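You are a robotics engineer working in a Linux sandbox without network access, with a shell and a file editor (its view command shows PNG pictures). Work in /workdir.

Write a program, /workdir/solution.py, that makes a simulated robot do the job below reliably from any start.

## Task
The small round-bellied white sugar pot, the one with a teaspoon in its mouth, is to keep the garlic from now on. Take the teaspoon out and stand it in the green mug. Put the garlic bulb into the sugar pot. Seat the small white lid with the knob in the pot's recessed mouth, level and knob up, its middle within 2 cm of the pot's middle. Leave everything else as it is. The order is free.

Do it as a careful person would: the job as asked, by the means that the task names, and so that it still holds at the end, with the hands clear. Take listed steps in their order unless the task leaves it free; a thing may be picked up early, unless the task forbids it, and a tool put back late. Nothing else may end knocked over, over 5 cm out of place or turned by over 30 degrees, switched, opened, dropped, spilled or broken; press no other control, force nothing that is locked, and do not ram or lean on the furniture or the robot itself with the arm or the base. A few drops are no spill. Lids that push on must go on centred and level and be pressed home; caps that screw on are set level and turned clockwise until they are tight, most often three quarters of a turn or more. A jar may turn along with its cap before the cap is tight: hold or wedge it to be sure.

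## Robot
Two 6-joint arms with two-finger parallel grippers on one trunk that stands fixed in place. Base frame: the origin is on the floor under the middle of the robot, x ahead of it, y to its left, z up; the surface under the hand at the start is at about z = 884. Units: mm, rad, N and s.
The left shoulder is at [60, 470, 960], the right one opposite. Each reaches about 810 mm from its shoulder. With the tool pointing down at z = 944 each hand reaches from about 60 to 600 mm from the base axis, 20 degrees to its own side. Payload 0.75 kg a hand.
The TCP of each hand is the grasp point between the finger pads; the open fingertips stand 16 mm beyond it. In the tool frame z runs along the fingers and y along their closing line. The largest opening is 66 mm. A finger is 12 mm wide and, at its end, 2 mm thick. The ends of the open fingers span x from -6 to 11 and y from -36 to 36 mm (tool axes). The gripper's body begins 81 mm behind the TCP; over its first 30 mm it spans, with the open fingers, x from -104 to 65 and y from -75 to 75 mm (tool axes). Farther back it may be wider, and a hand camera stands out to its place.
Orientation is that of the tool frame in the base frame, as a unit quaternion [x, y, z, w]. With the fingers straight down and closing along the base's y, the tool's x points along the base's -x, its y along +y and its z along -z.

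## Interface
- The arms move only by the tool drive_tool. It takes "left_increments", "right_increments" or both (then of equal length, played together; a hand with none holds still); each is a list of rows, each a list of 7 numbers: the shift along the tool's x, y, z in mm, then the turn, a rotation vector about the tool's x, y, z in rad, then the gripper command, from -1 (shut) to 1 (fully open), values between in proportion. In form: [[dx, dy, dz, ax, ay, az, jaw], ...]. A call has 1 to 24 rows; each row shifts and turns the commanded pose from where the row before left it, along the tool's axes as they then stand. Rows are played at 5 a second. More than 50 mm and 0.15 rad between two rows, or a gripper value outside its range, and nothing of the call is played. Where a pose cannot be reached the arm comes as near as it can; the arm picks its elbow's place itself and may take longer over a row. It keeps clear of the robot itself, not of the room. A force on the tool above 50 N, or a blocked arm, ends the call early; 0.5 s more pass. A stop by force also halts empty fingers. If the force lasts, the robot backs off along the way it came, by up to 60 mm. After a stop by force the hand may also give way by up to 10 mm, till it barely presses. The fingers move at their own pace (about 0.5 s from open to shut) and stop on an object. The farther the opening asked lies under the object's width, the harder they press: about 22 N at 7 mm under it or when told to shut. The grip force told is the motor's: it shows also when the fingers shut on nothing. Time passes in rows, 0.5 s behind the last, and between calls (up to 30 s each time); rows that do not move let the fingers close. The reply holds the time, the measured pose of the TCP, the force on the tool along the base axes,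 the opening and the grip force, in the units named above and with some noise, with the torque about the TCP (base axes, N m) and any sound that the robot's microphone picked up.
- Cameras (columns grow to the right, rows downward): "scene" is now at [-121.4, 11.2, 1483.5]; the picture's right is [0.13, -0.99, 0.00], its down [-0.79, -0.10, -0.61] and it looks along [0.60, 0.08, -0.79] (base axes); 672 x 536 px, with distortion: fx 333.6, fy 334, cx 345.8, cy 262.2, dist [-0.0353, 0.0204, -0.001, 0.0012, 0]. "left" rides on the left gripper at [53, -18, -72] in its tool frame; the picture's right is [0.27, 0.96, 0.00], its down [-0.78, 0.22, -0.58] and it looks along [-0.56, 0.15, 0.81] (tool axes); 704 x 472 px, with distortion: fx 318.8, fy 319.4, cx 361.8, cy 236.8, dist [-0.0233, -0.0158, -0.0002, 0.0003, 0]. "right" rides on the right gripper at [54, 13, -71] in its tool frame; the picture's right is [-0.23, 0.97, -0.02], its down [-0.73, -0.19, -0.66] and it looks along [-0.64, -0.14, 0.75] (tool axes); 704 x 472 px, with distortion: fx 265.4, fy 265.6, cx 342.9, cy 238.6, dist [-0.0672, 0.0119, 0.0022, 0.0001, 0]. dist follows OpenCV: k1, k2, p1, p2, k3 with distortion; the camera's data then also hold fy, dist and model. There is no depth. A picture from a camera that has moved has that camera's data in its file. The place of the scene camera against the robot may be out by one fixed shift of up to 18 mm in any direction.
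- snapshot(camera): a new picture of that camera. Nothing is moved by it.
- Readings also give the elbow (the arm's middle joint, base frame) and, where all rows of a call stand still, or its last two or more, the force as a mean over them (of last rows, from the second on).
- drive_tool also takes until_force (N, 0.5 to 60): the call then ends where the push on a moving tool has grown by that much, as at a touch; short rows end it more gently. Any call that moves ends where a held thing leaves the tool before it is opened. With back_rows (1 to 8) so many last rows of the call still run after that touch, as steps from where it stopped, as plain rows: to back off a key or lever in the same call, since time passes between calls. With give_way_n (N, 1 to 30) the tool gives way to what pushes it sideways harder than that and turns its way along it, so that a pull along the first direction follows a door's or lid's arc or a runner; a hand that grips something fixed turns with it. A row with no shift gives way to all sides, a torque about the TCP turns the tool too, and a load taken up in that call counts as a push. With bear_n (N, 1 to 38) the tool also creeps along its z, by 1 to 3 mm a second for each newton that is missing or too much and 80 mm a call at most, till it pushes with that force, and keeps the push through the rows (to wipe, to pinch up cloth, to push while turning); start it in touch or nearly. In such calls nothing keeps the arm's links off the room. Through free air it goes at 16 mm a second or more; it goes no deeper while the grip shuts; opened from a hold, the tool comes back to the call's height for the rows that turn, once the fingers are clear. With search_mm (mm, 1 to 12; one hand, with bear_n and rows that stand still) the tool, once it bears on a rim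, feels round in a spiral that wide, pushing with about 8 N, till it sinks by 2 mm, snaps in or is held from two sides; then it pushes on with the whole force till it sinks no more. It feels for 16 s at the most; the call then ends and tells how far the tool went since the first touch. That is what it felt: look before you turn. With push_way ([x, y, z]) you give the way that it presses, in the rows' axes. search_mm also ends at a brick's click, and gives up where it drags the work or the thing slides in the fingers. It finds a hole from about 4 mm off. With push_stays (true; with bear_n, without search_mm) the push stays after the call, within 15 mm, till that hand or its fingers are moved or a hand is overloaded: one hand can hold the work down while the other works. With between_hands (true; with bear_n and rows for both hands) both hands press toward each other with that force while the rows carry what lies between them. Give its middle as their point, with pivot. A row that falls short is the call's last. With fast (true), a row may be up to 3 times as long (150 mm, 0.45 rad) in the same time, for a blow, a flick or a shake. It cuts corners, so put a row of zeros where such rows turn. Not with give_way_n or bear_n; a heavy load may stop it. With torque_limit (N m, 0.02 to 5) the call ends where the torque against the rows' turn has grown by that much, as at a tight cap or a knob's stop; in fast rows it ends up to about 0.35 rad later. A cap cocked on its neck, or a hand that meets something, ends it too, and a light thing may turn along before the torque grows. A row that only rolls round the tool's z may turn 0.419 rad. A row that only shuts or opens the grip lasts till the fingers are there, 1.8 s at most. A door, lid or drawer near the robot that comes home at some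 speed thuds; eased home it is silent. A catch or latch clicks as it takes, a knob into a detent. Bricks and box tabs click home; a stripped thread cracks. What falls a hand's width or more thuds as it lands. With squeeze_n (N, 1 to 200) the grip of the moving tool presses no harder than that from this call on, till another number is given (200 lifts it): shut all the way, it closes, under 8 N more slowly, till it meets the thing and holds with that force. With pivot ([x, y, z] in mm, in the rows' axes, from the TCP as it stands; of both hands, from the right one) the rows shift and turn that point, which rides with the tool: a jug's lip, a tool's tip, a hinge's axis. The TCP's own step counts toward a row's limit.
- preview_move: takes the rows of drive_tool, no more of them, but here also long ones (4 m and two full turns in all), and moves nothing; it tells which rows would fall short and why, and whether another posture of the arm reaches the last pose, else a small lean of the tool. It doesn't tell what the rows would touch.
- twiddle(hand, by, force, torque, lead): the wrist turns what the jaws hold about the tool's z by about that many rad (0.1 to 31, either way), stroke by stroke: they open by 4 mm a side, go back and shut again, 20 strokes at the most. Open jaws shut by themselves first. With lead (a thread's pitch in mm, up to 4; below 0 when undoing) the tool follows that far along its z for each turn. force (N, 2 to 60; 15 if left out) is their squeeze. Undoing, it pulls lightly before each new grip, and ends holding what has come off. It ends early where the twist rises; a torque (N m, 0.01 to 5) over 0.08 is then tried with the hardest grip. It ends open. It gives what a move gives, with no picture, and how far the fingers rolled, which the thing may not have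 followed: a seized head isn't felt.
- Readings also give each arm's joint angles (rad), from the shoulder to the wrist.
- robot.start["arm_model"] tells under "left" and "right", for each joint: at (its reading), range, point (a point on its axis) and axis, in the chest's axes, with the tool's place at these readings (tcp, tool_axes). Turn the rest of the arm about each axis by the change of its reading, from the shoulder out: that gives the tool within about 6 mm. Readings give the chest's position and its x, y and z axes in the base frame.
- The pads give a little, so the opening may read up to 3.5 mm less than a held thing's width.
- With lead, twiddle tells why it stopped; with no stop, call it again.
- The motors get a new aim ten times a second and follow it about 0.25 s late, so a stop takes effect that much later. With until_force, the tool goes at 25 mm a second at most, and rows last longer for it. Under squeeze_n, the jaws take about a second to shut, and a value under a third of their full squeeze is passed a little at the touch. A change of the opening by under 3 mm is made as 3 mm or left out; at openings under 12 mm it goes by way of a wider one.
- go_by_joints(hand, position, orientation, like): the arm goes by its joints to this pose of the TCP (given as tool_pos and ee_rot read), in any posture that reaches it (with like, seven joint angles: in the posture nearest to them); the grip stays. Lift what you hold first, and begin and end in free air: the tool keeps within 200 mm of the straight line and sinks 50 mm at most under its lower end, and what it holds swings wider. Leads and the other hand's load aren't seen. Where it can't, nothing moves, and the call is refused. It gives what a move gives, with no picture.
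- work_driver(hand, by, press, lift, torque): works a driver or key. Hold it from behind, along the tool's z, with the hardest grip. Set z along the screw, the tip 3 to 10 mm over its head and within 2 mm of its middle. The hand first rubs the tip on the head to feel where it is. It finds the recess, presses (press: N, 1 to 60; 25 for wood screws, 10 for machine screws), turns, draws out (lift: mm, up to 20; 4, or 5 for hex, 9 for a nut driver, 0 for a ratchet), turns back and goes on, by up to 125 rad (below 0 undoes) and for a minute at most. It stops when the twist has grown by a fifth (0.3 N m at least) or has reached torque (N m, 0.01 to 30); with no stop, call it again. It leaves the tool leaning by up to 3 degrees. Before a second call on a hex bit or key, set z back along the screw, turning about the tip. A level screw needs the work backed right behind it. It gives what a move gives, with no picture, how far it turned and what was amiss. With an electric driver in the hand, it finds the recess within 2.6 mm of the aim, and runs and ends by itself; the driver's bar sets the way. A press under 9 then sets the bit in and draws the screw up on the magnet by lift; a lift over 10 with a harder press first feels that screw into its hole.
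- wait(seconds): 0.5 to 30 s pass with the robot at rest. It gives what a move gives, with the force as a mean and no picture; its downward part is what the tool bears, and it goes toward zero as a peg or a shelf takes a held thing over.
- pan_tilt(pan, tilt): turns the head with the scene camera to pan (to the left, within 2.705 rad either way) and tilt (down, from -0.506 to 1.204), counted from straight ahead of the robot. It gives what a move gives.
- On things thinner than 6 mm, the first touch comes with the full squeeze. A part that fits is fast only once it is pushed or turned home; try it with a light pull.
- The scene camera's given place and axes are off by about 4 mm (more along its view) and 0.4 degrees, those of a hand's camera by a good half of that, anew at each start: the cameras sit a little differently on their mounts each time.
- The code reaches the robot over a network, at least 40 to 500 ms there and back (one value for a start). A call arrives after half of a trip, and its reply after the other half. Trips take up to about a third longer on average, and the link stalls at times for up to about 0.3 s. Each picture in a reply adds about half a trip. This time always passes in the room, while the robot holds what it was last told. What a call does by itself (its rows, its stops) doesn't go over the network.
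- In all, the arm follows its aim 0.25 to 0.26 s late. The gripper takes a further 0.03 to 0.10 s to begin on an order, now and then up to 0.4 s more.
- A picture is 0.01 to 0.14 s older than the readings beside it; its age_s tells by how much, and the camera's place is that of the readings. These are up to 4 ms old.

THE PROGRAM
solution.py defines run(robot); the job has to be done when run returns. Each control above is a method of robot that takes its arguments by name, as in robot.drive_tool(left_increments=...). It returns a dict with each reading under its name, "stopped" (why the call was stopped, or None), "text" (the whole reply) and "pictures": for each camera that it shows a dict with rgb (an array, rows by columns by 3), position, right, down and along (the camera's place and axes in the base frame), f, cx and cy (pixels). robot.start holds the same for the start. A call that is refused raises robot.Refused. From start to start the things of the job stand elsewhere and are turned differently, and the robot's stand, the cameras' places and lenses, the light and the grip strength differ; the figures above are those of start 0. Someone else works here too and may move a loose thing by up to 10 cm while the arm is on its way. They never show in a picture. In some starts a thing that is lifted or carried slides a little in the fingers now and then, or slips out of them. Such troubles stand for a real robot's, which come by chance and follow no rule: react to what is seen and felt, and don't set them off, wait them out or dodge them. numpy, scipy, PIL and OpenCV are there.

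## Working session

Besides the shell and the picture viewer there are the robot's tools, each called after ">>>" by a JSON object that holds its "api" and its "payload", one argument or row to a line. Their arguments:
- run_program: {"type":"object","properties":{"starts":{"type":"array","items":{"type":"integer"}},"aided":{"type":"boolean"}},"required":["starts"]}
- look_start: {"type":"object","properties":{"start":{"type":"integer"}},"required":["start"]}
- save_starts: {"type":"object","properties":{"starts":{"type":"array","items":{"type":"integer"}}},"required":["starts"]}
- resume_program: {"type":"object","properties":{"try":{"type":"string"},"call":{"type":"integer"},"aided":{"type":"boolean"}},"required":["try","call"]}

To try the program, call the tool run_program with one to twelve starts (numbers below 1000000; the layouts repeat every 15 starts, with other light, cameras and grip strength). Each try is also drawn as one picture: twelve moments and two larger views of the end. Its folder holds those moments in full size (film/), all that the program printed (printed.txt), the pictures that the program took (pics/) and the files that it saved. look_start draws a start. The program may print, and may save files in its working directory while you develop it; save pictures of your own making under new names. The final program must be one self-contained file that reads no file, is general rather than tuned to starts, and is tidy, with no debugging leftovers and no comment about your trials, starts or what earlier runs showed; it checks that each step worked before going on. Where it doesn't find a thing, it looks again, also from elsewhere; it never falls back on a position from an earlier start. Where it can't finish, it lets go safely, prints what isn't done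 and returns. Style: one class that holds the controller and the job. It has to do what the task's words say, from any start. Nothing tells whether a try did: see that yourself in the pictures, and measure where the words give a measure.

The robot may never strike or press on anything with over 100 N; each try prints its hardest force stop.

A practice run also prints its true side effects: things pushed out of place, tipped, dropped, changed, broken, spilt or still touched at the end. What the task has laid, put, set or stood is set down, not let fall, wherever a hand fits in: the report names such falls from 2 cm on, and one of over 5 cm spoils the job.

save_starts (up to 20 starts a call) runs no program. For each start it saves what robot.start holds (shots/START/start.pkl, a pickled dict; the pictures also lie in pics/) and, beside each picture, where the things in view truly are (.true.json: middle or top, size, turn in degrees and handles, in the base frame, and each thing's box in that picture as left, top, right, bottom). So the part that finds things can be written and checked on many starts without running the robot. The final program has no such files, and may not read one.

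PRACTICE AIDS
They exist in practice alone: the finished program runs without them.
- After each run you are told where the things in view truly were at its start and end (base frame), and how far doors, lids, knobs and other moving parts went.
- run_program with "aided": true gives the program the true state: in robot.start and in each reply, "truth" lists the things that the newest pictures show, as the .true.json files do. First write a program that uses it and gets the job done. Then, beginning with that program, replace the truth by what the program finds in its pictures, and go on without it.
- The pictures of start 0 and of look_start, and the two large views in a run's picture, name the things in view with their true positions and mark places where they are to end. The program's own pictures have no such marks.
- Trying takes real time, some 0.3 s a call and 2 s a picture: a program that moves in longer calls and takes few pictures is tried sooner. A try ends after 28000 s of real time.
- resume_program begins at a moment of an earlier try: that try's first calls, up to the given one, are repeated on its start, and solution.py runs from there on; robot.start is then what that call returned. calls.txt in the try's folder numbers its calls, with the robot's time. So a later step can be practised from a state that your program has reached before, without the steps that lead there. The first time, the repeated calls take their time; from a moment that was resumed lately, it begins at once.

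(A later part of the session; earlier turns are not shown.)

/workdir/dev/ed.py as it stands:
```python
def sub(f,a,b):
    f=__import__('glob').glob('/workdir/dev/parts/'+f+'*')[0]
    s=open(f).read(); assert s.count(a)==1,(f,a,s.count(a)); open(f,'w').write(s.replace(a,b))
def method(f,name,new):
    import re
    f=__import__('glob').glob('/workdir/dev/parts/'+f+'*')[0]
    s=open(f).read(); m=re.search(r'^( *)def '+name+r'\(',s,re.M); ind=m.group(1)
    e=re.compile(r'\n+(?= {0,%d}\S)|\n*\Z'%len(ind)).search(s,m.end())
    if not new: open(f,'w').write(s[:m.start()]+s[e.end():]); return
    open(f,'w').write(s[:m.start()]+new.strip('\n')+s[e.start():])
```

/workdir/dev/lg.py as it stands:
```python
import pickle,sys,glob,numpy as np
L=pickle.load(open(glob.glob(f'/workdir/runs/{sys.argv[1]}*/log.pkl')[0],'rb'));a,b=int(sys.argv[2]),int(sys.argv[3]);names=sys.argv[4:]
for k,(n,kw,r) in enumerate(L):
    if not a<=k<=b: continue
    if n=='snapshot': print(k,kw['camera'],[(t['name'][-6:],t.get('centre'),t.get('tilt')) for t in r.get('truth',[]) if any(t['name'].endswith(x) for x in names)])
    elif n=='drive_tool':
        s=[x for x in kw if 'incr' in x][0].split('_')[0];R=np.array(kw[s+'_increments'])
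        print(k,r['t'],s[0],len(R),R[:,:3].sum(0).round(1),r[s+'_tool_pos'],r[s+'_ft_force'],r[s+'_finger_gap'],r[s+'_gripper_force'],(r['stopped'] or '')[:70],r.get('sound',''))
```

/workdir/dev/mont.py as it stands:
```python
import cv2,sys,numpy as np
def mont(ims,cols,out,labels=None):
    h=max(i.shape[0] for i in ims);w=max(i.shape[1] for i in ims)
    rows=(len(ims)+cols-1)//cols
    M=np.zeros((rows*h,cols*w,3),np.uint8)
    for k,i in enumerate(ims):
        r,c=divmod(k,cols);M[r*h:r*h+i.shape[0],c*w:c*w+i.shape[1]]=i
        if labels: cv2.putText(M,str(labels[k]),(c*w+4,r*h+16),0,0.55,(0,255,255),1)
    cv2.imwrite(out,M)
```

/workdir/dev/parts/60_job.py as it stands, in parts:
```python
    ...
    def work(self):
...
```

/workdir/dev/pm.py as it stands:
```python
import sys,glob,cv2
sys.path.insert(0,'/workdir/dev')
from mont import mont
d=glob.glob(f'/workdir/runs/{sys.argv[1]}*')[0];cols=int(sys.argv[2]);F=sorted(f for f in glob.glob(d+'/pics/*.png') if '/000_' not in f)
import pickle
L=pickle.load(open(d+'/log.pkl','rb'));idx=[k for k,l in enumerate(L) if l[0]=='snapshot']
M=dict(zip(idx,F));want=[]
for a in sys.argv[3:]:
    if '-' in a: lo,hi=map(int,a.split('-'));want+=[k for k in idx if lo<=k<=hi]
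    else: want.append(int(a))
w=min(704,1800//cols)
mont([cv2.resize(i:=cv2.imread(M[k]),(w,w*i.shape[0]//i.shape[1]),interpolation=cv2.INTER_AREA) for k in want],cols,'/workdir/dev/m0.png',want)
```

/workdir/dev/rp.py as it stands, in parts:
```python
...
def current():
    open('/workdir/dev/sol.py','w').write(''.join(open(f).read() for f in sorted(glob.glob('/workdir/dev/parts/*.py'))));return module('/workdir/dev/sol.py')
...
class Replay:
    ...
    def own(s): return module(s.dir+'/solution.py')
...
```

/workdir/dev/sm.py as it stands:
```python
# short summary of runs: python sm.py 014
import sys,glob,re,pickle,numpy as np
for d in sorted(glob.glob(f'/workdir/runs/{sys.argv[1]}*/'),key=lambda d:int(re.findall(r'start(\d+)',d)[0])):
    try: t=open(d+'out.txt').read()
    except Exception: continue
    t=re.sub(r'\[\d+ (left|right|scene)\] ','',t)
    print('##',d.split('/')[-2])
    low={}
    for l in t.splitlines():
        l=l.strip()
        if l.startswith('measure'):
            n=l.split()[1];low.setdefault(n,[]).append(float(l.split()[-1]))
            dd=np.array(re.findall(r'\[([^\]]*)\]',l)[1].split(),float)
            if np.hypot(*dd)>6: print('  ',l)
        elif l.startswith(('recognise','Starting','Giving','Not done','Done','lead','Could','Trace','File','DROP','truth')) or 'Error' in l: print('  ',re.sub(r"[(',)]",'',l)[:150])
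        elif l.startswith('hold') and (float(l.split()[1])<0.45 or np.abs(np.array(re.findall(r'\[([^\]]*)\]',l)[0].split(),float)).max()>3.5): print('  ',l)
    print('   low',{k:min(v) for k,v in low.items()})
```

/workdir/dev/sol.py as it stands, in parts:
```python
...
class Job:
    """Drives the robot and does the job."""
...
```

```bash
cd /workdir; python dev/sm.py 014; for s in 3 6; do ls runs/014_start$s; cat runs/014_start$s/printed.txt | tail; tail -5 runs/014_start$s/calls.txt | cut -c1-300; done
```

```text
## 014_start1
   measure mug left [514.54 259.83 926.64] [-19.46  -0.17] 0.71
   measure pot left [433.03 -45.38 926.65] [-12.97  10.62] 0.54
   measure lid right [ 527.87 -177.31  926.65] [-18.13  14.69] 0.76
   measure garlic left [410.43 175.78 926.64] [-11.57   3.78] 0.61
   recognise spoon [worktop 0.15 pot 0.27 rim 0.67] [431.88 -46.76  64.69] tilt 3.4
   recognise spoon [worktop 0.1 mug 0.57] [538.24 252.69  62.45] tilt 58.5
   recognise garlic [worktop 0.0 worktop 0.0 pot 0.52] [433.25 -45.03   8.93] tilt 0.0
   recognise lid [worktop -0.02 pot 0.8] [433.46 -47.4   60.58] tilt 3.6
   Done.
   low {'mug': 0.64, 'pot': 0.31, 'lid': 0.68, 'garlic': 0.61, 'spoon': 0.49}
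## 014_start4
   measure mug left [500.14 158.45 907.61] [  6.14 -17.55] 0.79
   measure pot left [388.5  -29.4  907.62] [ 10.5 -13.4] 0.66
   measure lid right [ 339.85 -302.49  907.59] [ 5.85 -6.49] 0.79
   measure garlic left [336.57 190.16 907.59] [ 10.57 -17.84] 0.73
   recognise spoon [worktop 0.09 pot 0.26 rim 0.63] [388.4  -29.51  62.65] tilt 3.2
   recognise spoon [worktop 0.1 mug 0.59] [511.87 149.58  60.22] tilt 56.5
   recognise garlic [worktop 0.0 worktop 0.0 pot 0.65] [391.   -25.42   9.73] tilt 0.0
   Starting over with the lid: the right arm stopped: stopped in row 3 right hand: the held thing left the tool; the commanded pose is now the measured o
   lead lid [ 338.35 -317.18  937.59]
   recognise lid [worktop 0.83] [ 340.47 -304.69   -0.04] tilt 0.0
   measure lid right [ 311.14 -395.89  907.6 ] [-29.33 -91.21] 0.66
   Starting over with the lid: the right arm stopped: stopped in row 10 right hand: the held thing left the tool; the commanded pose is now the measured 
   lead lid [ 322.87 -346.61  937.59]
   recognise lid [worktop 0.81] [ 324.15 -334.62   -0.01] tilt 0.0
   Starting over with the lid: the right arm stopped: stopped in row 8 right hand: the held thing left the tool; the commanded pose is now the measured o
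   lead lid [ 328.03 -301.16  937.59]
   recognise lid [worktop 0.83] [ 328.17 -291.12   -0.01] tilt 0.0
   Starting over with the lid: the right arm stopped: stopped in row 9 right hand: the held thing left the tool; the commanded pose is now the measured o
   lead lid [ 337.   -254.68  937.59]
   recognise lid [worktop 0.82] [ 340.04 -243.09   -0.02] tilt 0.0
   recognise lid [worktop -0.02 pot 0.82] [388.06 -29.39  58.82] tilt 3.0
   Done.
   low {'mug': 0.69, 'pot': 0.34, 'lid': 0.66, 'garlic': 0.66, 'spoon': 0.63}
## 014_start5
   measure mug left [504.11 191.57 906.88] [-17.89   3.57] 0.77
   measure pot left [480.13  49.48 906.86] [-13.87   5.48] 0.67
   measure lid right [ 536.07 -225.52  906.87] [-17.93  10.48] 0.76
   measure garlic left [420.5  275.36 906.85] [-17.5   -0.64] 0.65
   recognise spoon [worktop 0.11 pot 0.37 rim 0.66] [479.24  49.2   63.63] tilt 2.4
   recognise spoon [worktop 0.07 mug 0.63] [517.69 184.79  59.93] tilt 56.8
   recognise garlic [worktop 0.0 worktop 0.0 pot 0.6] [480.09  52.14  10.24] tilt 0.0
   Starting over with the lid: the right arm stopped: stopped in row 1 right hand: the held thing left the tool; the commanded pose is now the measured o
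   lead lid [ 534.79 -240.4   936.84]
   recognise lid [worktop 0.83] [ 535.09 -227.32   -0.06] tilt 0.0
   Starting over with the lid: this grip cannot bring the lid to the pot
   lead lid [516.83 -94.23 936.84]
   recognise lid [worktop 0.84] [524.33 -85.87  -0.06] tilt 0.0
   Starting over with the lid: the right arm stopped: stopped in row 1 right hand: the held thing left the tool; the commanded pose is now the measured o
   lead lid [629.63 113.09 936.84]
   recognise lid [worktop 0.88] [625.71 114.24  -0.04] tilt 0.0
   Starting over with the lid: no grip reaches the lid
   Starting over with the lid: no grip reaches the lid
   Starting over with the lid: no grip reaches the lid
   Starting over with the lid: no grip reaches the lid
   Starting over with the lid: no grip reaches the lid
   Giving up: the lid would not go into the pot
   Not done: the lid is not in the pot
   low {'mug': 0.68, 'pot': 0.53, 'lid': 0.76, 'garlic': 0.62, 'spoon': 0.54}
## 014_start7
   measure mug left [521.01 256.36 886.07] [-12.99 -23.64] 0.69
   measure pot left [459.99  41.32 886.08] [-14.01 -18.68] 0.6
   measure lid right [422.88 -83.33 886.07] [-19.12 -15.33] 0.8
   measure garlic left [394.7  222.44 886.07] [-11.3  -21.56] 0.74
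   recognise spoon [worktop 0.08 pot 0.36 rim 0.68] [458.72  42.07  60.78] tilt 0.3
   hold 0.55 [-4.02  0.12  5.3  -0.03 -8.84 -0.4 ] 8.1
   recognise spoon [worktop 0.17 mug 0.57] [518.74 260.53  67.72] tilt 130.3
   recognise garlic [worktop 0.0 worktop 0.0 pot 0.64] [459.68  47.28  12.09] tilt 0.0
   recognise lid [worktop -0.02 pot 0.82] [458.2   42.27  57.74] tilt 1.1
   Done.
   low {'mug': 0.69, 'pot': 0.36, 'lid': 0.8, 'garlic': 0.64, 'spoon': 0.67}
## 014_start8
   measure mug left [535.05 123.89 895.55] [-10.95  -4.11] 0.79
   measure pot left [418.51 -19.05 895.56] [-7.49 -7.05] 0.64
   measure lid right [ 371.68 -162.87  895.55] [-10.32  -2.87] 0.77
   measure garlic left [425.13 196.3  895.56] [-8.87 -7.7 ] 0.65
   recognise spoon [worktop 0.09 pot 0.3 rim 0.69] [416.76 -18.83  61.58] tilt 3.9
   hold 0.59 [-0.52 -0.62  0.31  4.54  2.2  -0.12] 8.1
   recognise spoon [worktop 0.12 mug 0.63] [550.21 103.45  66.18] tilt 66.4
   hold 0.56 [ 3.56 -1.47 -0.38 -0.   -0.   -0.  ] 52.8
   recognise garlic [worktop 0.0 worktop 0.0 pot 0.61] [415.38 -15.29  14.54] tilt 0.0
   recognise lid [worktop -0.02 pot 0.79] [414.46 -19.63  57.76] tilt 1.3
   Done.
   low {'mug': 0.66, 'pot': 0.37, 'lid': 0.77, 'garlic': 0.56, 'spoon': 0.61}
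## 014_start9
   measure mug left [547.49 190.83 903.48] [-6.51  2.83] 0.72
   measure pot left [474.29 -22.07 903.48] [-11.71   5.93] 0.71
   measure lid right [ 491.06 -197.82  903.49] [-6.94 10.18] 0.78
   recognise spoon [worktop 0.11 pot 0.3 rim 0.72] [473.72 -21.6   63.01] tilt 3.5
   hold 0.62 [-2.12 -0.06  0.71  5.44  3.26  2.47] 8.2
   recognise spoon [worktop 0.05 mug 0.58] [557.87 181.34  59.84] tilt 56.0
   recognise garlic [worktop 0.0 worktop 0.0 pot 0.58] [474.35 -19.81  14.69] tilt 0.0
   recognise lid [worktop -0.0 pot 0.8] [473.81 -21.32  59.37] tilt 2.3
   Done.
   low {'mug': 0.71, 'pot': 0.34, 'lid': 0.78, 'garlic': 0.62, 'spoon': 0.6}
calls.txt
film
film.png
pics
printed.txt
solution.py
131 240.9 s drive_tool
132 241.8 s drive_tool
133 244.3 s drive_tool
134 245.6 s drive_tool
135 250.4 s drive_tool
calls.txt
film
film.png
pics
printed.txt
solution.py
103 199.8 s drive_tool
104 199.9 s snapshot
105 203.1 s drive_tool
106 203.2 s snapshot
107 221.2 s drive_tool
```

```bash
cd /workdir; free -m; cat /sys/fs/cgroup/memory.max /sys/fs/cgroup/memory.peak /sys/fs/cgroup/memory.events 2>&1; cat /sys/fs/cgroup/memory/memory.limit_in_bytes /sys/fs/cgroup/memory/memory.max_usage_in_bytes 2>&1; dmesg 2>&1 | tail -8; ls -la --time-style=full-iso runs/014_start*/calls.txt runs/014_start*/out.txt; df -h /workdir | tail -1
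```

```text
               total        used        free      shared  buff/cache   available
Mem:            3983         323        3712          13         143        3660
Swap:              0           0           0
cat: /sys/fs/cgroup/memory.max: No such file or directory
cat: /sys/fs/cgroup/memory.peak: No such file or directory
cat: /sys/fs/cgroup/memory.events: No such file or directory
9223372036854771712
4032937984
bash: line 155: dmesg: command not found
-rw-r--r-- 1 agent agent 3464 1970-01-01 00:00:00.000000000 +0000 runs/014_start1/calls.txt
-rw-r--r-- 1 agent agent 4701 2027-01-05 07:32:13.939228651 +0000 runs/014_start1/out.txt
-rw-r--r-- 1 agent agent 2854 1970-01-01 00:00:00.000000000 +0000 runs/014_start3/calls.txt
-rw-r--r-- 1 agent agent 5637 1970-01-01 00:00:00.000000000 +0000 runs/014_start4/calls.txt
-rw-r--r-- 1 agent agent 7500 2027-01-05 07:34:50.172233297 +0000 runs/014_start4/out.txt
-rw-r--r-- 1 agent agent 4671 1970-01-01 00:00:00.000000000 +0000 runs/014_start5/calls.txt
-rw-r--r-- 1 agent agent 6784 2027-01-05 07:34:30.674162981 +0000 runs/014_start5/out.txt
-rw-r--r-- 1 agent agent 2204 1970-01-01 00:00:00.000000000 +0000 runs/014_start6/calls.txt
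-rw-r--r-- 1 agent agent 3351 1970-01-01 00:00:00.000000000 +0000 runs/014_start7/calls.txt
-rw-r--r-- 1 agent agent 4702 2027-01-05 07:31:59.148314301 +0000 runs/014_start7/out.txt
-rw-r--r-- 1 agent agent 3397 1970-01-01 00:00:00.000000000 +0000 runs/014_start8/calls.txt
-rw-r--r-- 1 agent agent 4689 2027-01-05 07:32:39.959626932 +0000 runs/014_start8/out.txt
-rw-r--r-- 1 agent agent 3378 1970-01-01 00:00:00.000000000 +0000 runs/014_start9/calls.txt
-rw-r--r-- 1 agent agent 4691 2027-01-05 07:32:55.659360101 +0000 runs/014_start9/out.txt
/dev/vda        252G  2.6G   79G   4% /
```

```bash
cd /workdir/dev; cat > mem.py <<'E'
from rp import *
import resource,io,contextlib
r=Replay(sys.argv[1]);m=r.own() if len(sys.argv)<3 else current()
print('base',resource.getrusage(0).ru_maxrss//1024)
j=m.Job(r)
for n in ('survey','bring','recognise','calibrate','search'):
    def w(f,n=n):
        def g(*a,**k):
            b=resource.getrusage(0).ru_maxrss
            try: return f(*a,**k)
            finally:
                if resource.getrusage(0).ru_maxrss>b+10000: print(n,a[:1],b//1024,resource.getrusage(0).ru_maxrss//1024,file=sys.stderr)
        return g
    setattr(j,n,w(getattr(j,n)))
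try:
    with contextlib.redirect_stdout(io.StringIO()): j.work()
except End as e: print('end',e)
print(resource.getrusage(0).ru_maxrss//1024,'MB')
E
python mem.py 014_start1
```

```text
base 81
634 MBsearch ('pot',) 199 215
search ('lid',) 215 226
recognise ('spoon',) 413 440
survey () 81 440
recognise ('spoon',) 497 524
bring ('spoon',) 440 524
recognise ('garlic',) 572 608
bring ('garlic',) 524 608
bring ('lid',) 608 634
```

```bash
cd /workdir; sed -n '/== lid/,$p' runs/014_start5/out.txt | grep -v check | cut -c1-170 | head -40; python dev/lg.py 014_start5 128 205 lid | cut -c1-150
```

```text
== lid 245.6
  grip right lean 35 [ 23.77  16.74  97.13  15.2   35.77 155.39]
[121 right]   measure lid right [ 536.   -225.44  906.83] [-0.12  0.13] 0.85
[123 right]   measure lid right [ 536.13 -225.41  906.89] [0.03 0.12] 0.86
  settled 2 [ 0.07 -0.17  0.51]
  gap 18.4
Starting over with the lid: the right arm stopped: stopped in row 1 (right hand): the held thing left the tool; the commanded pose is now the measured one
== lid 272.5
[136 scene]   lead lid [ 534.79 -240.4   936.84]
[138 right] [140 right] [142 right]   recognise lid [('worktop', 0.83)] [ 535.09 -227.32   -0.06] tilt 0.0
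  grip right lean 35 [ 23.64  16.45  97.58  15.29  35.62 155.29]
[144 right]   measure lid right [ 535.27 -227.17  906.79] [0.17 0.15] 0.86
[146 right]   measure lid right [ 535.32 -227.05  906.77] [0.11 0.19] 0.87
  settled 4 [-0.25 -0.81 -0.46]
  gap 18.4
[158 left]   measure pot left [480.01  49.12 906.84] [0.4 0.1] 0.53
[159 right]   hold 0.68 [ 0.79 -1.22  2.23  1.33  2.94  1.01] 18.4
Starting over with the lid: this grip cannot bring the lid to the pot
== lid 339.4
  settled 3 [-0.84 -0.2   0.11]
  settled 2 [ 0.66 -0.27  0.7 ]
[179 scene]   lead lid [516.83 -94.23 936.84]
[181 right] [183 right] [185 right]   recognise lid [('worktop', 0.84)] [524.33 -85.87  -0.06] tilt 0.0
  grip right lean 35 [ 36.63  28.89  77.48  12.31  42.85 159.28]
[187 right]   measure lid right [524.45 -85.65 906.78] [0.12 0.23] 0.88
[189 right]   measure lid right [524.52 -85.72 906.74] [0.11 0.04] 0.87
  settled 3 [-0.41 -0.11  0.05]
  gap 18.7
Starting over with the lid: the right arm stopped: stopped in row 1 (right hand): the held thing left the tool; the commanded pose is now the measured one
== lid 410.9
[203 scene]   lead lid [629.63 113.09 936.84]
[205 left] [207 left] [209 left]   recognise lid [('worktop', 0.88)] [625.71 114.24  -0.04] tilt 0.0
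Starting over with the lid: no grip reaches the lid
== lid 440.3
Starting over with the lid: no grip reaches the lid
== lid 447.8
Starting over with the lid: no grip reaches the lid
== lid 447.8
Starting over with the lid: no grip reaches the lid
== lid 447.8
128 270.5 r 3 [ 22.5   1.  -33.2] [524.0, -233.0, 955.5] [-1.2, -0.5, -10.3] 19.3 0.0  
129 272.5 r 24 [ 153.9 -198.5   42.5] [524.0, -234.5, 956.4] [-6.2, -3.2, -3.0] 0.0 19.6 stopped in row 1 (right hand): the held thing left the tool; 
130 275.4 r 4 [0. 0. 0.] [523.7, -234.8, 956.2] [4.4, 1.1, 2.8] 12.1 0.1  
131 276.6 r 2 [ 13.3   0.9 -22.6] [523.2, -234.7, 966.4] [-1.9, 0.5, -9.6] 12.1 0.1  
132 278.7 r 6 [  0.9  -0.  -52.3] [503.9, -251.1, 1016.1] [4.0, 3.1, -6.6] 12.1 0.1  
133 282.3 r 7 [0. 0. 0.] [503.5, -251.2, 1016.0] [-6.4, -1.9, -4.3] 66.1 0.1  
134 288.0 r 24 [ -56.7 -133.1 -243.5] [286.7, -475.9, 1176.3] [0.4, 2.5, -9.6] 66.1 0.1  
135 scene [('wl lid', [530.0, -231.0, 926.0], 0)]
136 scene [('wl lid', [530.0, -231.0, 926.0], 0)]
137 294.6 r 22 [ 38.9 148.8 241.3] [499.3, -261.2, 1013.7] [3.5, 0.1, 7.7] 66.1 0.1  
138 right [('wl lid', [530.0, -231.0, 926.0], 0)]
139 298.4 r 12 [  7.4 -16.8 -35.8] [475.1, -258.1, 1027.9] [16.3, 7.8, 3.9] 66.1 0.0  
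140 right [('wl lid', [530.0, -231.0, 926.0], 0)]
141 302.3 r 12 [ 5.5 -9.7 -0.8] [464.2, -260.8, 1025.1] [14.9, 9.1, 2.5] 66.1 0.1  
142 right [('wl lid', [530.0, -231.0, 926.0], 0)]
143 308.4 r 23 [ 1.1 15.5 52.6] [494.5, -256.9, 994.4] [-2.3, -1.0, 4.2] 66.1 0.0  
144 right [('wl lid', [530.0, -231.0, 926.0], 0)]
145 310.6 r 4 [ 3.7 -0.  39.4] [507.9, -246.3, 959.2] [-13.7, -6.3, -0.9] 66.1 0.1  
146 right [('wl lid', [530.0, -231.0, 926.0], 0)]
147 312.8 r 4 [ 8.3  0.6 22.5] [522.6, -231.6, 943.0] [-14.6, -7.9, 0.4] 66.1 0.1  
148 313.9 r 1 [-5.1  1.1  3. ] [523.9, -232.1, 940.7] [-8.7, -4.5, 1.9] 66.1 0.0  
149 314.9 r 1 [-2.1  0.6 -0.1] [524.5, -233.7, 940.5] [-4.7, -3.5, 2.5] 66.1 0.1  
150 316.0 r 1 [-0.9 -0.8  0. ] [524.5, -233.7, 940.4] [-1.4, -0.5, 3.1] 66.1 0.1  
151 317.1 r 1 [-1.  -0.4 -0. ] [523.5, -233.1, 940.2] [-2.3, -0.5, 0.9] 66.1 0.2  
152 319.8 r 8 [0. 0. 0.] [522.2, -233.5, 939.2] [-6.2, -1.6, 1.0] 18.4 24.4  
153 321.2 r 3 [ 20.8   3.1 -32.8] [521.7, -235.3, 954.5] [-0.5, 0.7, -10.7] 18.4 24.2  
154 327.8 r 24 [82.5 59.6 17.4] [533.8, -108.5, 1012.6] [-18.8, -15.6, -8.0] 18.4 24.2  
155 333.4 r 24 [-102.2    7.2  -15.5] [489.1, 7.6, 1059.4] [-18.3, -21.8, -11.8] 18.4 24.1  
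156 335.7 r 7 [-18.8 -26.1  24.4] [474.7, 31.4, 1039.1] [-10.2, -13.5, -3.8] 18.4 24.2  
157 339.4 l 14 [-122.2 -308.3  171.7] [366.3, 147.6, 1078.7] [0.5, 0.2, 6.6] 65.5 0.1  
158 left [('wl lid', [479.0, 43.0, 1022.0], 4)]
159 right [('wl lid', [479.0, 43.0, 1022.0], 4)]
160 342.1 l 2 [-21.8   1.2 -24.7] [365.9, 145.0, 1090.8] [2.2, -1.7, -8.6] 65.5 0.1  
161 344.1 l 6 [ -5.7   3.3 -50.7] [345.8, 171.8, 1132.7] [0.7, -3.3, -7.4] 65.5 0.2  
162 347.3 l 11 [ 129.3  269.6 -118.8] [302.3, 471.1, 1176.4] [2.9, -1.5, -8.4] 65.5 0.0  
163 351.7 r 15 [-43.  131.   34.3] [515.9, -92.0, 965.9] [19.1, 19.3, 0.2] 18.4 24.6  
164 352.7 r 1 [-2.3  2.4  4.9] [515.4, -96.0, 960.1] [19.1, 22.0, 1.8] 18.4 24.7  
165 353.8 r 1 [-0.6 -0.8  2.6] [516.1, -95.5, 958.3] [18.3, 20.9, 1.7] 18.4 24.2  
166 354.8 r 1 [-0.3 -0.3  1.1] [516.5, -96.0, 958.0] [9.1, 10.9, -1.8] 18.4 24.6  
167 355.9 r 1 [-0.8 -1.1  0.7] [517.0, -95.0, 956.7] [18.1, 18.9, 2.2] 18.4 24.1  
168 357.1 r 2 [-3.5  0.2  5. ] [516.8, -94.4, 953.1] [15.5, 18.9, 1.1] 18.4 24.9  
169 358.1 r 1 [-2.2  0.5  2.7] [515.7, -95.0, 948.1] [16.4, 18.4, 1.1] 18.4 24.4  
170 360.0 r 4 [0. 0. 0.] [515.9, -95.8, 946.1] [10.7, 11.8, -2.3] 34.7 0.0  
171 361.2 r 2 [  8.8   0.8 -15. ] [514.9, -97.5, 958.0] [-1.7, -2.4, -8.9] 34.7 0.1  
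172 363.3 r 6 [  1.9   1.8 -52.8] [493.6, -101.7, 1007.2] [4.7, 3.5, -6.2] 34.7 0.1  
173 365.6 r 5 [0. 0. 0.] [493.1, -101.8, 1007.8] [-2.9, -2.8, -1.0] 65.5 0.0  
174 366.8 r 2 [  8.4   0.7 -16.1] [490.0, -101.1, 1026.4] [-1.1, -3.5, -9.2] 65.5 0.0  
175 369.0 r 6 [  3.1   3.1 -52.4] [466.6, -105.7, 1073.8] [-1.1, -2.3, -9.3] 65.5 0.1  
176 374.8 r 24 [ 261.2  216.4 -102.8] [345.7, -442.2, 1180.6] [10.3, 2.4, 8.3] 65.5 0.0  
177 376.9 r 6 [ 63.1 -13.2 -13.1] [289.3, -472.8, 1182.0] [8.9, 0.8, 9.5] 65.5 0.1  
178 scene [('wl lid', [520.0, -89.0, 926.0], 0)]
179 scene [('wl lid', [520.0, -89.0, 926.0], 0)]
180 383.3 r 21 [100.5 179.7 265.7] [485.6, -126.9, 1009.5] [-13.2, -10.8, -2.6] 65.5 0.1  
181 right [('wl lid', [520.0, -89.0, 926.0], 0)]
182 387.1 r 12 [ 10.  -14.4 -38.1] [462.8, -124.8, 1027.7] [17.0, 14.5, 3.6] 65.5 0.1  
183 right [('wl lid', [520.0, -89.0, 926.0], 0)]
184 390.9 r 12 [ 4.7 -9.3 -2.2] [455.1, -132.9, 1025.1] [14.5, 14.3, 3.9] 65.5 0.1  
185 right [('wl lid', [520.0, -89.0, 926.0], 0)]
186 397.3 r 24 [-4.  17.4 55. ] [489.5, -124.6, 997.1] [-4.4, -2.1, 3.0] 65.5 0.0  
187 right [('wl lid', [520.0, -89.0, 926.0], 0)]
188 399.5 r 4 [ 3.6  1.3 42.1] [506.9, -110.1, 958.7] [-15.7, -11.8, -0.5] 65.5 0.0  
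189 right [('wl lid', [520.0, -89.0, 926.0], 0)]
190 401.6 r 3 [ 6.3 -2.1 19.6] [515.6, -95.8, 945.6] [-15.7, -12.8, -1.7] 65.5 0.1  
191 402.6 r 1 [-5.4 -1.1  4.8] [517.0, -92.8, 945.4] [4.1, 2.9, 6.5] 65.5 0.1  
192 403.7 r 1 [-5.4  0.4  1.8] [514.9, -94.3, 941.1] [3.8, 2.6, 6.0] 65.5 0.1  
193 404.7 r 1 [-1.1  0.7  0.1] [515.3, -95.6, 940.2] [2.3, 0.7, 2.9] 65.5 0.0  
194 407.6 r 8 [0. 0. 0.] [514.1, -95.8, 939.3] [-0.5, 0.5, 4.4] 18.7 23.5  
195 409.0 r 3 [ 22.5   1.4 -34.8] [511.9, -97.7, 953.9] [-1.9, -1.0, -9.6] 12.2 0.0  
196 410.9 r 15 [ 103.6 -108.8   -3.2] [511.9, -97.2, 956.3] [-7.5, -3.7, -2.3] 0.0 20.3 stopped in row 1 (right hand): the held thing left the tool; t
197 413.3 r 4 [0. 0. 0.] [512.0, -96.8, 956.5] [5.7, 4.8, 2.0] 12.1 0.0  
198 414.6 r 2 [ 14.7  -0.  -23.3] [510.9, -97.5, 963.3] [-2.0, -1.4, -9.1] 12.1 0.0  
199 416.6 r 6 [ -1.9   1.1 -50.9] [497.9, -117.7, 1015.0] [17.7, 13.3, 1.4] 12.1 0.1  
200 420.3 r 7 [0. 0. 0.] [497.7, -117.7, 1015.0] [-3.1, -0.5, -1.5] 66.1 0.1  
201 425.7 r 22 [-118.1 -158.9 -271.3] [284.9, -476.9, 1181.2] [10.8, 1.8, 9.8] 66.1 0.0  
202 scene [('wl lid', [623.0, 110.0, 926.0], 0)]
203 scene [('wl lid', [623.0, 110.0, 926.0], 0)]
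204 432.4 l 22 [  82.7 -212.1  167.3] [556.6, 160.7, 1137.3] [-18.9, 11.9, -10.5] 65.5 0.1  
205 left [('wl lid', [623.0, 110.0, 926.0], 0)]
```

```bash
cd /workdir; python dev/lg.py 014_start4 120 259 lid | grep -B2 -A0 'stopped' | cut -c1-150; sed -n '/== lid/,$p' runs/014_start4/out.txt | grep -E 'grip|gap|hold'; python - <<'E'
import pickle
L=pickle.load(open('/workdir/runs/014_start5/log.pkl','rb'))
for k in (195,196): print(L[k][2]['text'][:1500]);print()
E
tail -45 runs/014_start6/calls.txt | tr '\n' ' '
```

```text
128 244.4 r 1 [-1.1  0.1  3.7] [332.1, -305.2, 946.1] [-1.0, 1.5, 5.8] 66.1 0.1  
129 247.2 r 8 [0. 0. 0.] [332.5, -306.5, 945.5] [0.8, -0.2, 6.6] 18.6 25.2  
130 249.1 r 3 [ 14.3  -2.4 -29.2] [331.3, -305.0, 968.8] [-2.6, -0.4, -3.0] 0.0 19.6 stopped in row 3 (right hand): the held thing left the tool; the 
--
160 298.2 r 8 [0. 0. 0.] [305.6, -397.2, 947.3] [-5.7, 0.5, -0.7] 18.2 26.0  
161 299.6 r 3 [ 11.9  -0.  -27.3] [303.4, -398.8, 970.9] [3.1, 2.1, -8.2] 18.2 25.0  
162 304.3 r 24 [ 178.1 -164.6   96.3] [324.9, -309.1, 969.9] [-3.1, 0.7, -0.9] 0.0 21.4 stopped in row 10 (right hand): the held thing left the tool; 
--
182 342.8 r 8 [0. 0. 0.] [316.9, -336.2, 946.0] [-3.0, 0.1, 0.4] 18.2 25.7  
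183 344.1 r 3 [ 14.7   0.2 -29. ] [317.1, -337.3, 970.0] [1.3, 1.4, -8.1] 18.2 24.8  
184 347.4 r 24 [ 224.9 -136.8   52.6] [332.9, -267.5, 968.1] [-1.1, -0.1, -2.1] 0.0 21.1 stopped in row 8 (right hand): the held thing left the tool; 
--
205 387.8 r 8 [0. 0. 0.] [320.8, -294.5, 945.5] [0.2, 2.1, 2.5] 18.2 25.8  
206 389.1 r 3 [ 15.3  -2.6 -29.7] [320.0, -294.2, 969.0] [1.7, 0.3, -8.2] 18.2 25.6  
207 392.5 r 24 [ 179.5 -183.3   32.3] [338.5, -218.5, 967.0] [-1.3, -1.3, -1.6] 0.0 21.4 stopped in row 9 (right hand): the held thing left the tool; 
  grip right lean 25 [  34.99  -16.63  133.64   -9.24   39.82 -155.56]
  gap 18.6
  grip right lean 25 [ 25.53 -16.62 133.7   12.67  40.04 157.16]
  grip right lean 25 [  9.78 -30.15 144.04  12.62  43.52 156.05]
  gap 18.2
  grip right lean 25 [ 21.49 -22.47 138.58  12.75  41.13 156.61]
  gap 18.2
  grip right lean 25 [  37.85  -17.39  134.28   -9.21   39.91 -155.54]
  gap 18.2
  grip right lean 25 [  42.56  -10.13  127.35   -8.85   39.45 -156.3 ]
  gap 18.2
[237 right]   hold 0.75 [-0.03 -0.   -0.14  1.27 -0.17  0.65] 18.2
t: 409.0
left_tool_pos: [302.2, 471.2, 1176.7]
left_ee_rot: [-0.032, 0.995, 0.018, 0.094]
left_ft_force: [2.3, -1.6, -7.1]
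left_torque: [-0.03, -0.42, -0.03]
left_finger_gap: 65.5
left_gripper_force: 0.1
left_joint angles: [0.035, -0.431, 0.0, 1.607, -0.051, 1.782, 0.084]
left_elbow: [-11.2, 472.9, 1257.0]
right_tool_pos: [511.9, -97.7, 953.9]
right_ee_rot: [0.871, 0.412, 0.239, -0.122]
right_ft_force: [-1.9, -1.0, -9.6]
right_torque: [0.23, -0.24, -0.04]
right_finger_gap: 12.2
right_gripper_force: 0.0
right_joint angles: [0.642, 0.49, 0.0, 1.323, 0.194, 0.81, 2.801]
right_elbow: [215.0, -353.9, 1197.1]
right joints allow a turn about the tool's z of: [0.175, -5.76]
chest position: [0.1, 0.1, 959.7]
chest axes: [[1.0, 0.0, 0.0], [0.0, 1.0, 0.0], [0.0, 0.0, 1.0]]
head pan, tilt: [0.0, 0.801]

t: 410.9
left_tool_pos: [302.2, 471.3, 1176.7]
left_ee_rot: [-0.032, 0.995, 0.018, 0.094]
left_ft_force: [-0.2, 0.5, -3.2]
left_torque: [-0.01, -0.29, -0.03]
left_finger_gap: 65.5
left_gripper_force: 0.1
left_joint angles: [0.035, -0.431, 0.0, 1.607, -0.051, 1.782, 0.082]
left_elbow: [-11.2, 472.9, 1257.0]
right_tool_pos: [511.9, -97.2, 956.3]
right_ee_rot: [0.871, 0.411, 0.239, -0.123]
right_ft_force: [-7.5, -3.7, -2.3]
right_torque: [0.16, -0.36, -0.09]
right_finger_gap: 0.0
right_gripper_force: 20.3
right_joint angles: [0.641, 0.489, 0.0, 1.316, 0.197, 0.817, 2.801]
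right_elbow: [215.0, -353.9, 1197.1]
right joints allow a turn about the tool's z of: [0.175, -5.76]
chest position: [0.1, 0.1, 959.7]
chest axes: [[1.0, 0.0, 0.0], [0.0, 1.0, 0.0], [0.0, 0.0, 1.0]]
head pan, tilt: [0.0, 0.801]
stopped in row 1 (right hand): the held thing left the tool; the commanded pose is now the measured one

63 118.0 s snapshot 64 124.5 s drive_tool 65 124.7 s snapshot 66 129.0 s drive_tool 67 129.2 s snapshot 68 132.5 s drive_tool 69 132.7 s snapshot 70 136.2 s drive_tool 71 141.1 s drive_tool 72 141.2 s snapshot 73 144.4 s drive_tool 74 144.5 s snapshot 75 147.6 s drive_tool 76 147.8 s snapshot 77 155.7 s drive_tool 78 157.5 s drive_tool 79 159.8 s drive_tool 80 160.0 s snapshot 81 164.6 s drive_tool 82 164.7 s snapshot 83 166.6 s drive_tool 84 168.1 s drive_tool 85 168.2 s snapshot 86 169.5 s drive_tool 87 170.4 s drive_tool 88 171.2 s drive_tool 89 172.0 s drive_tool 90 172.9 s drive_tool 91 173.7 s drive_tool 92 176.3 s drive_tool 93 178.2 s drive_tool 94 179.2 s drive_tool 95 181.0 s drive_tool 96 183.2 s drive_tool 97 187.8 s drive_tool 98 187.9 s snapshot 99 188.3 s snapshot 100 193.9 s drive_tool 101 196.1 s drive_tool 102 196.2 s snapshot 103 199.8 s drive_tool 104 199.9 s snapshot 105 203.1 s drive_tool 106 203.2 s snapshot 107 221.2 s drive_tool 
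```

```bash
cd /workdir; python dev/pm.py 014_start5 2 146 158 159 203
```

```text
(no output)
```

View /workdir/dev/m0.png

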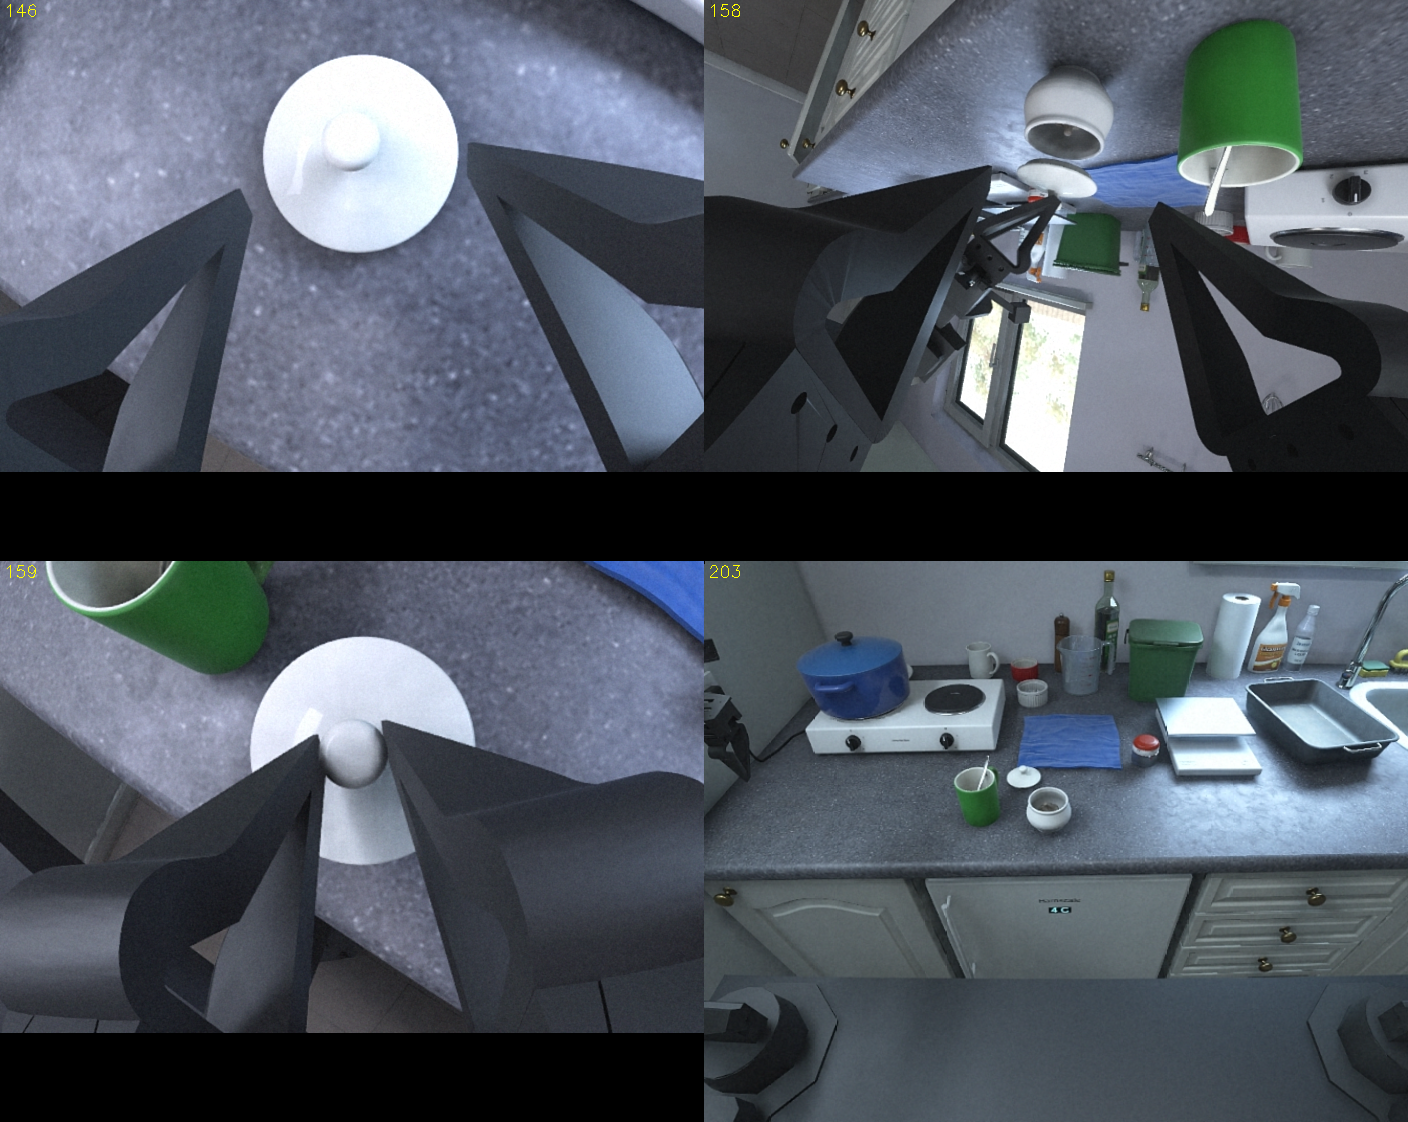

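```bash
cd /workdir/dev; grep -n "tone\|contrast\|blurs" parts/*.py | cut -c1-170; grep -c free_depth parts/*.py; ls ed.py sm.py
```

```text
parts/10_geom.py:165:    colour = sample(view.tone, pixels)
parts/20_shapes.py:69:def contrast(tone):
parts/20_shapes.py:72:    channels = tone @ mix
parts/20_shapes.py:94:    profile = sample(view.contrast, pixels[:, None] + outward[:, None] * (span * offsets)[..., None])
parts/20_shapes.py:147:    if step not in view.blurs:
parts/20_shapes.py:148:        view.blurs = {step: blur(view.contrast, 0.5 * step)}
parts/20_shapes.py:149:    across, lengthwise = (sample(view.blurs[step], pixels - step * way) - sample(view.blurs[step], pixels + step * way)
parts/20_shapes.py:182:        colours.append(np.ma.median(np.ma.array(sample(view.contrast, spots), mask=hidden), axis=1))
parts/30_class.py:166:        view = Record(camera=camera, tone=np.log(picture["rgb"].astype(np.float32) + 12),
parts/30_class.py:169:                      free=np.ones(picture["rgb"].shape[:2], np.float32), slack=np.zeros(6), marks=None, blurs={},
parts/30_class.py:171:        view.contrast = contrast(view.tone)
parts/30_class.py:207:        image = blur(np.mean([v.tone.mean(axis=-1) for v in views], axis=0), 0.8)
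parts/50_see.py:64:            green = sample(view.contrast, pixels)[..., 2] - np.median(view.contrast[..., 2])
parts/50_see.py:144:        change = blur(view.tone - self.first_scene.tone, 0.9)
parts/00_head.py:0
parts/10_geom.py:0
parts/20_shapes.py:0
parts/30_class.py:0
parts/40_plan.py:2
parts/50_see.py:2
parts/60_job.py:0
ed.py
sm.py
```

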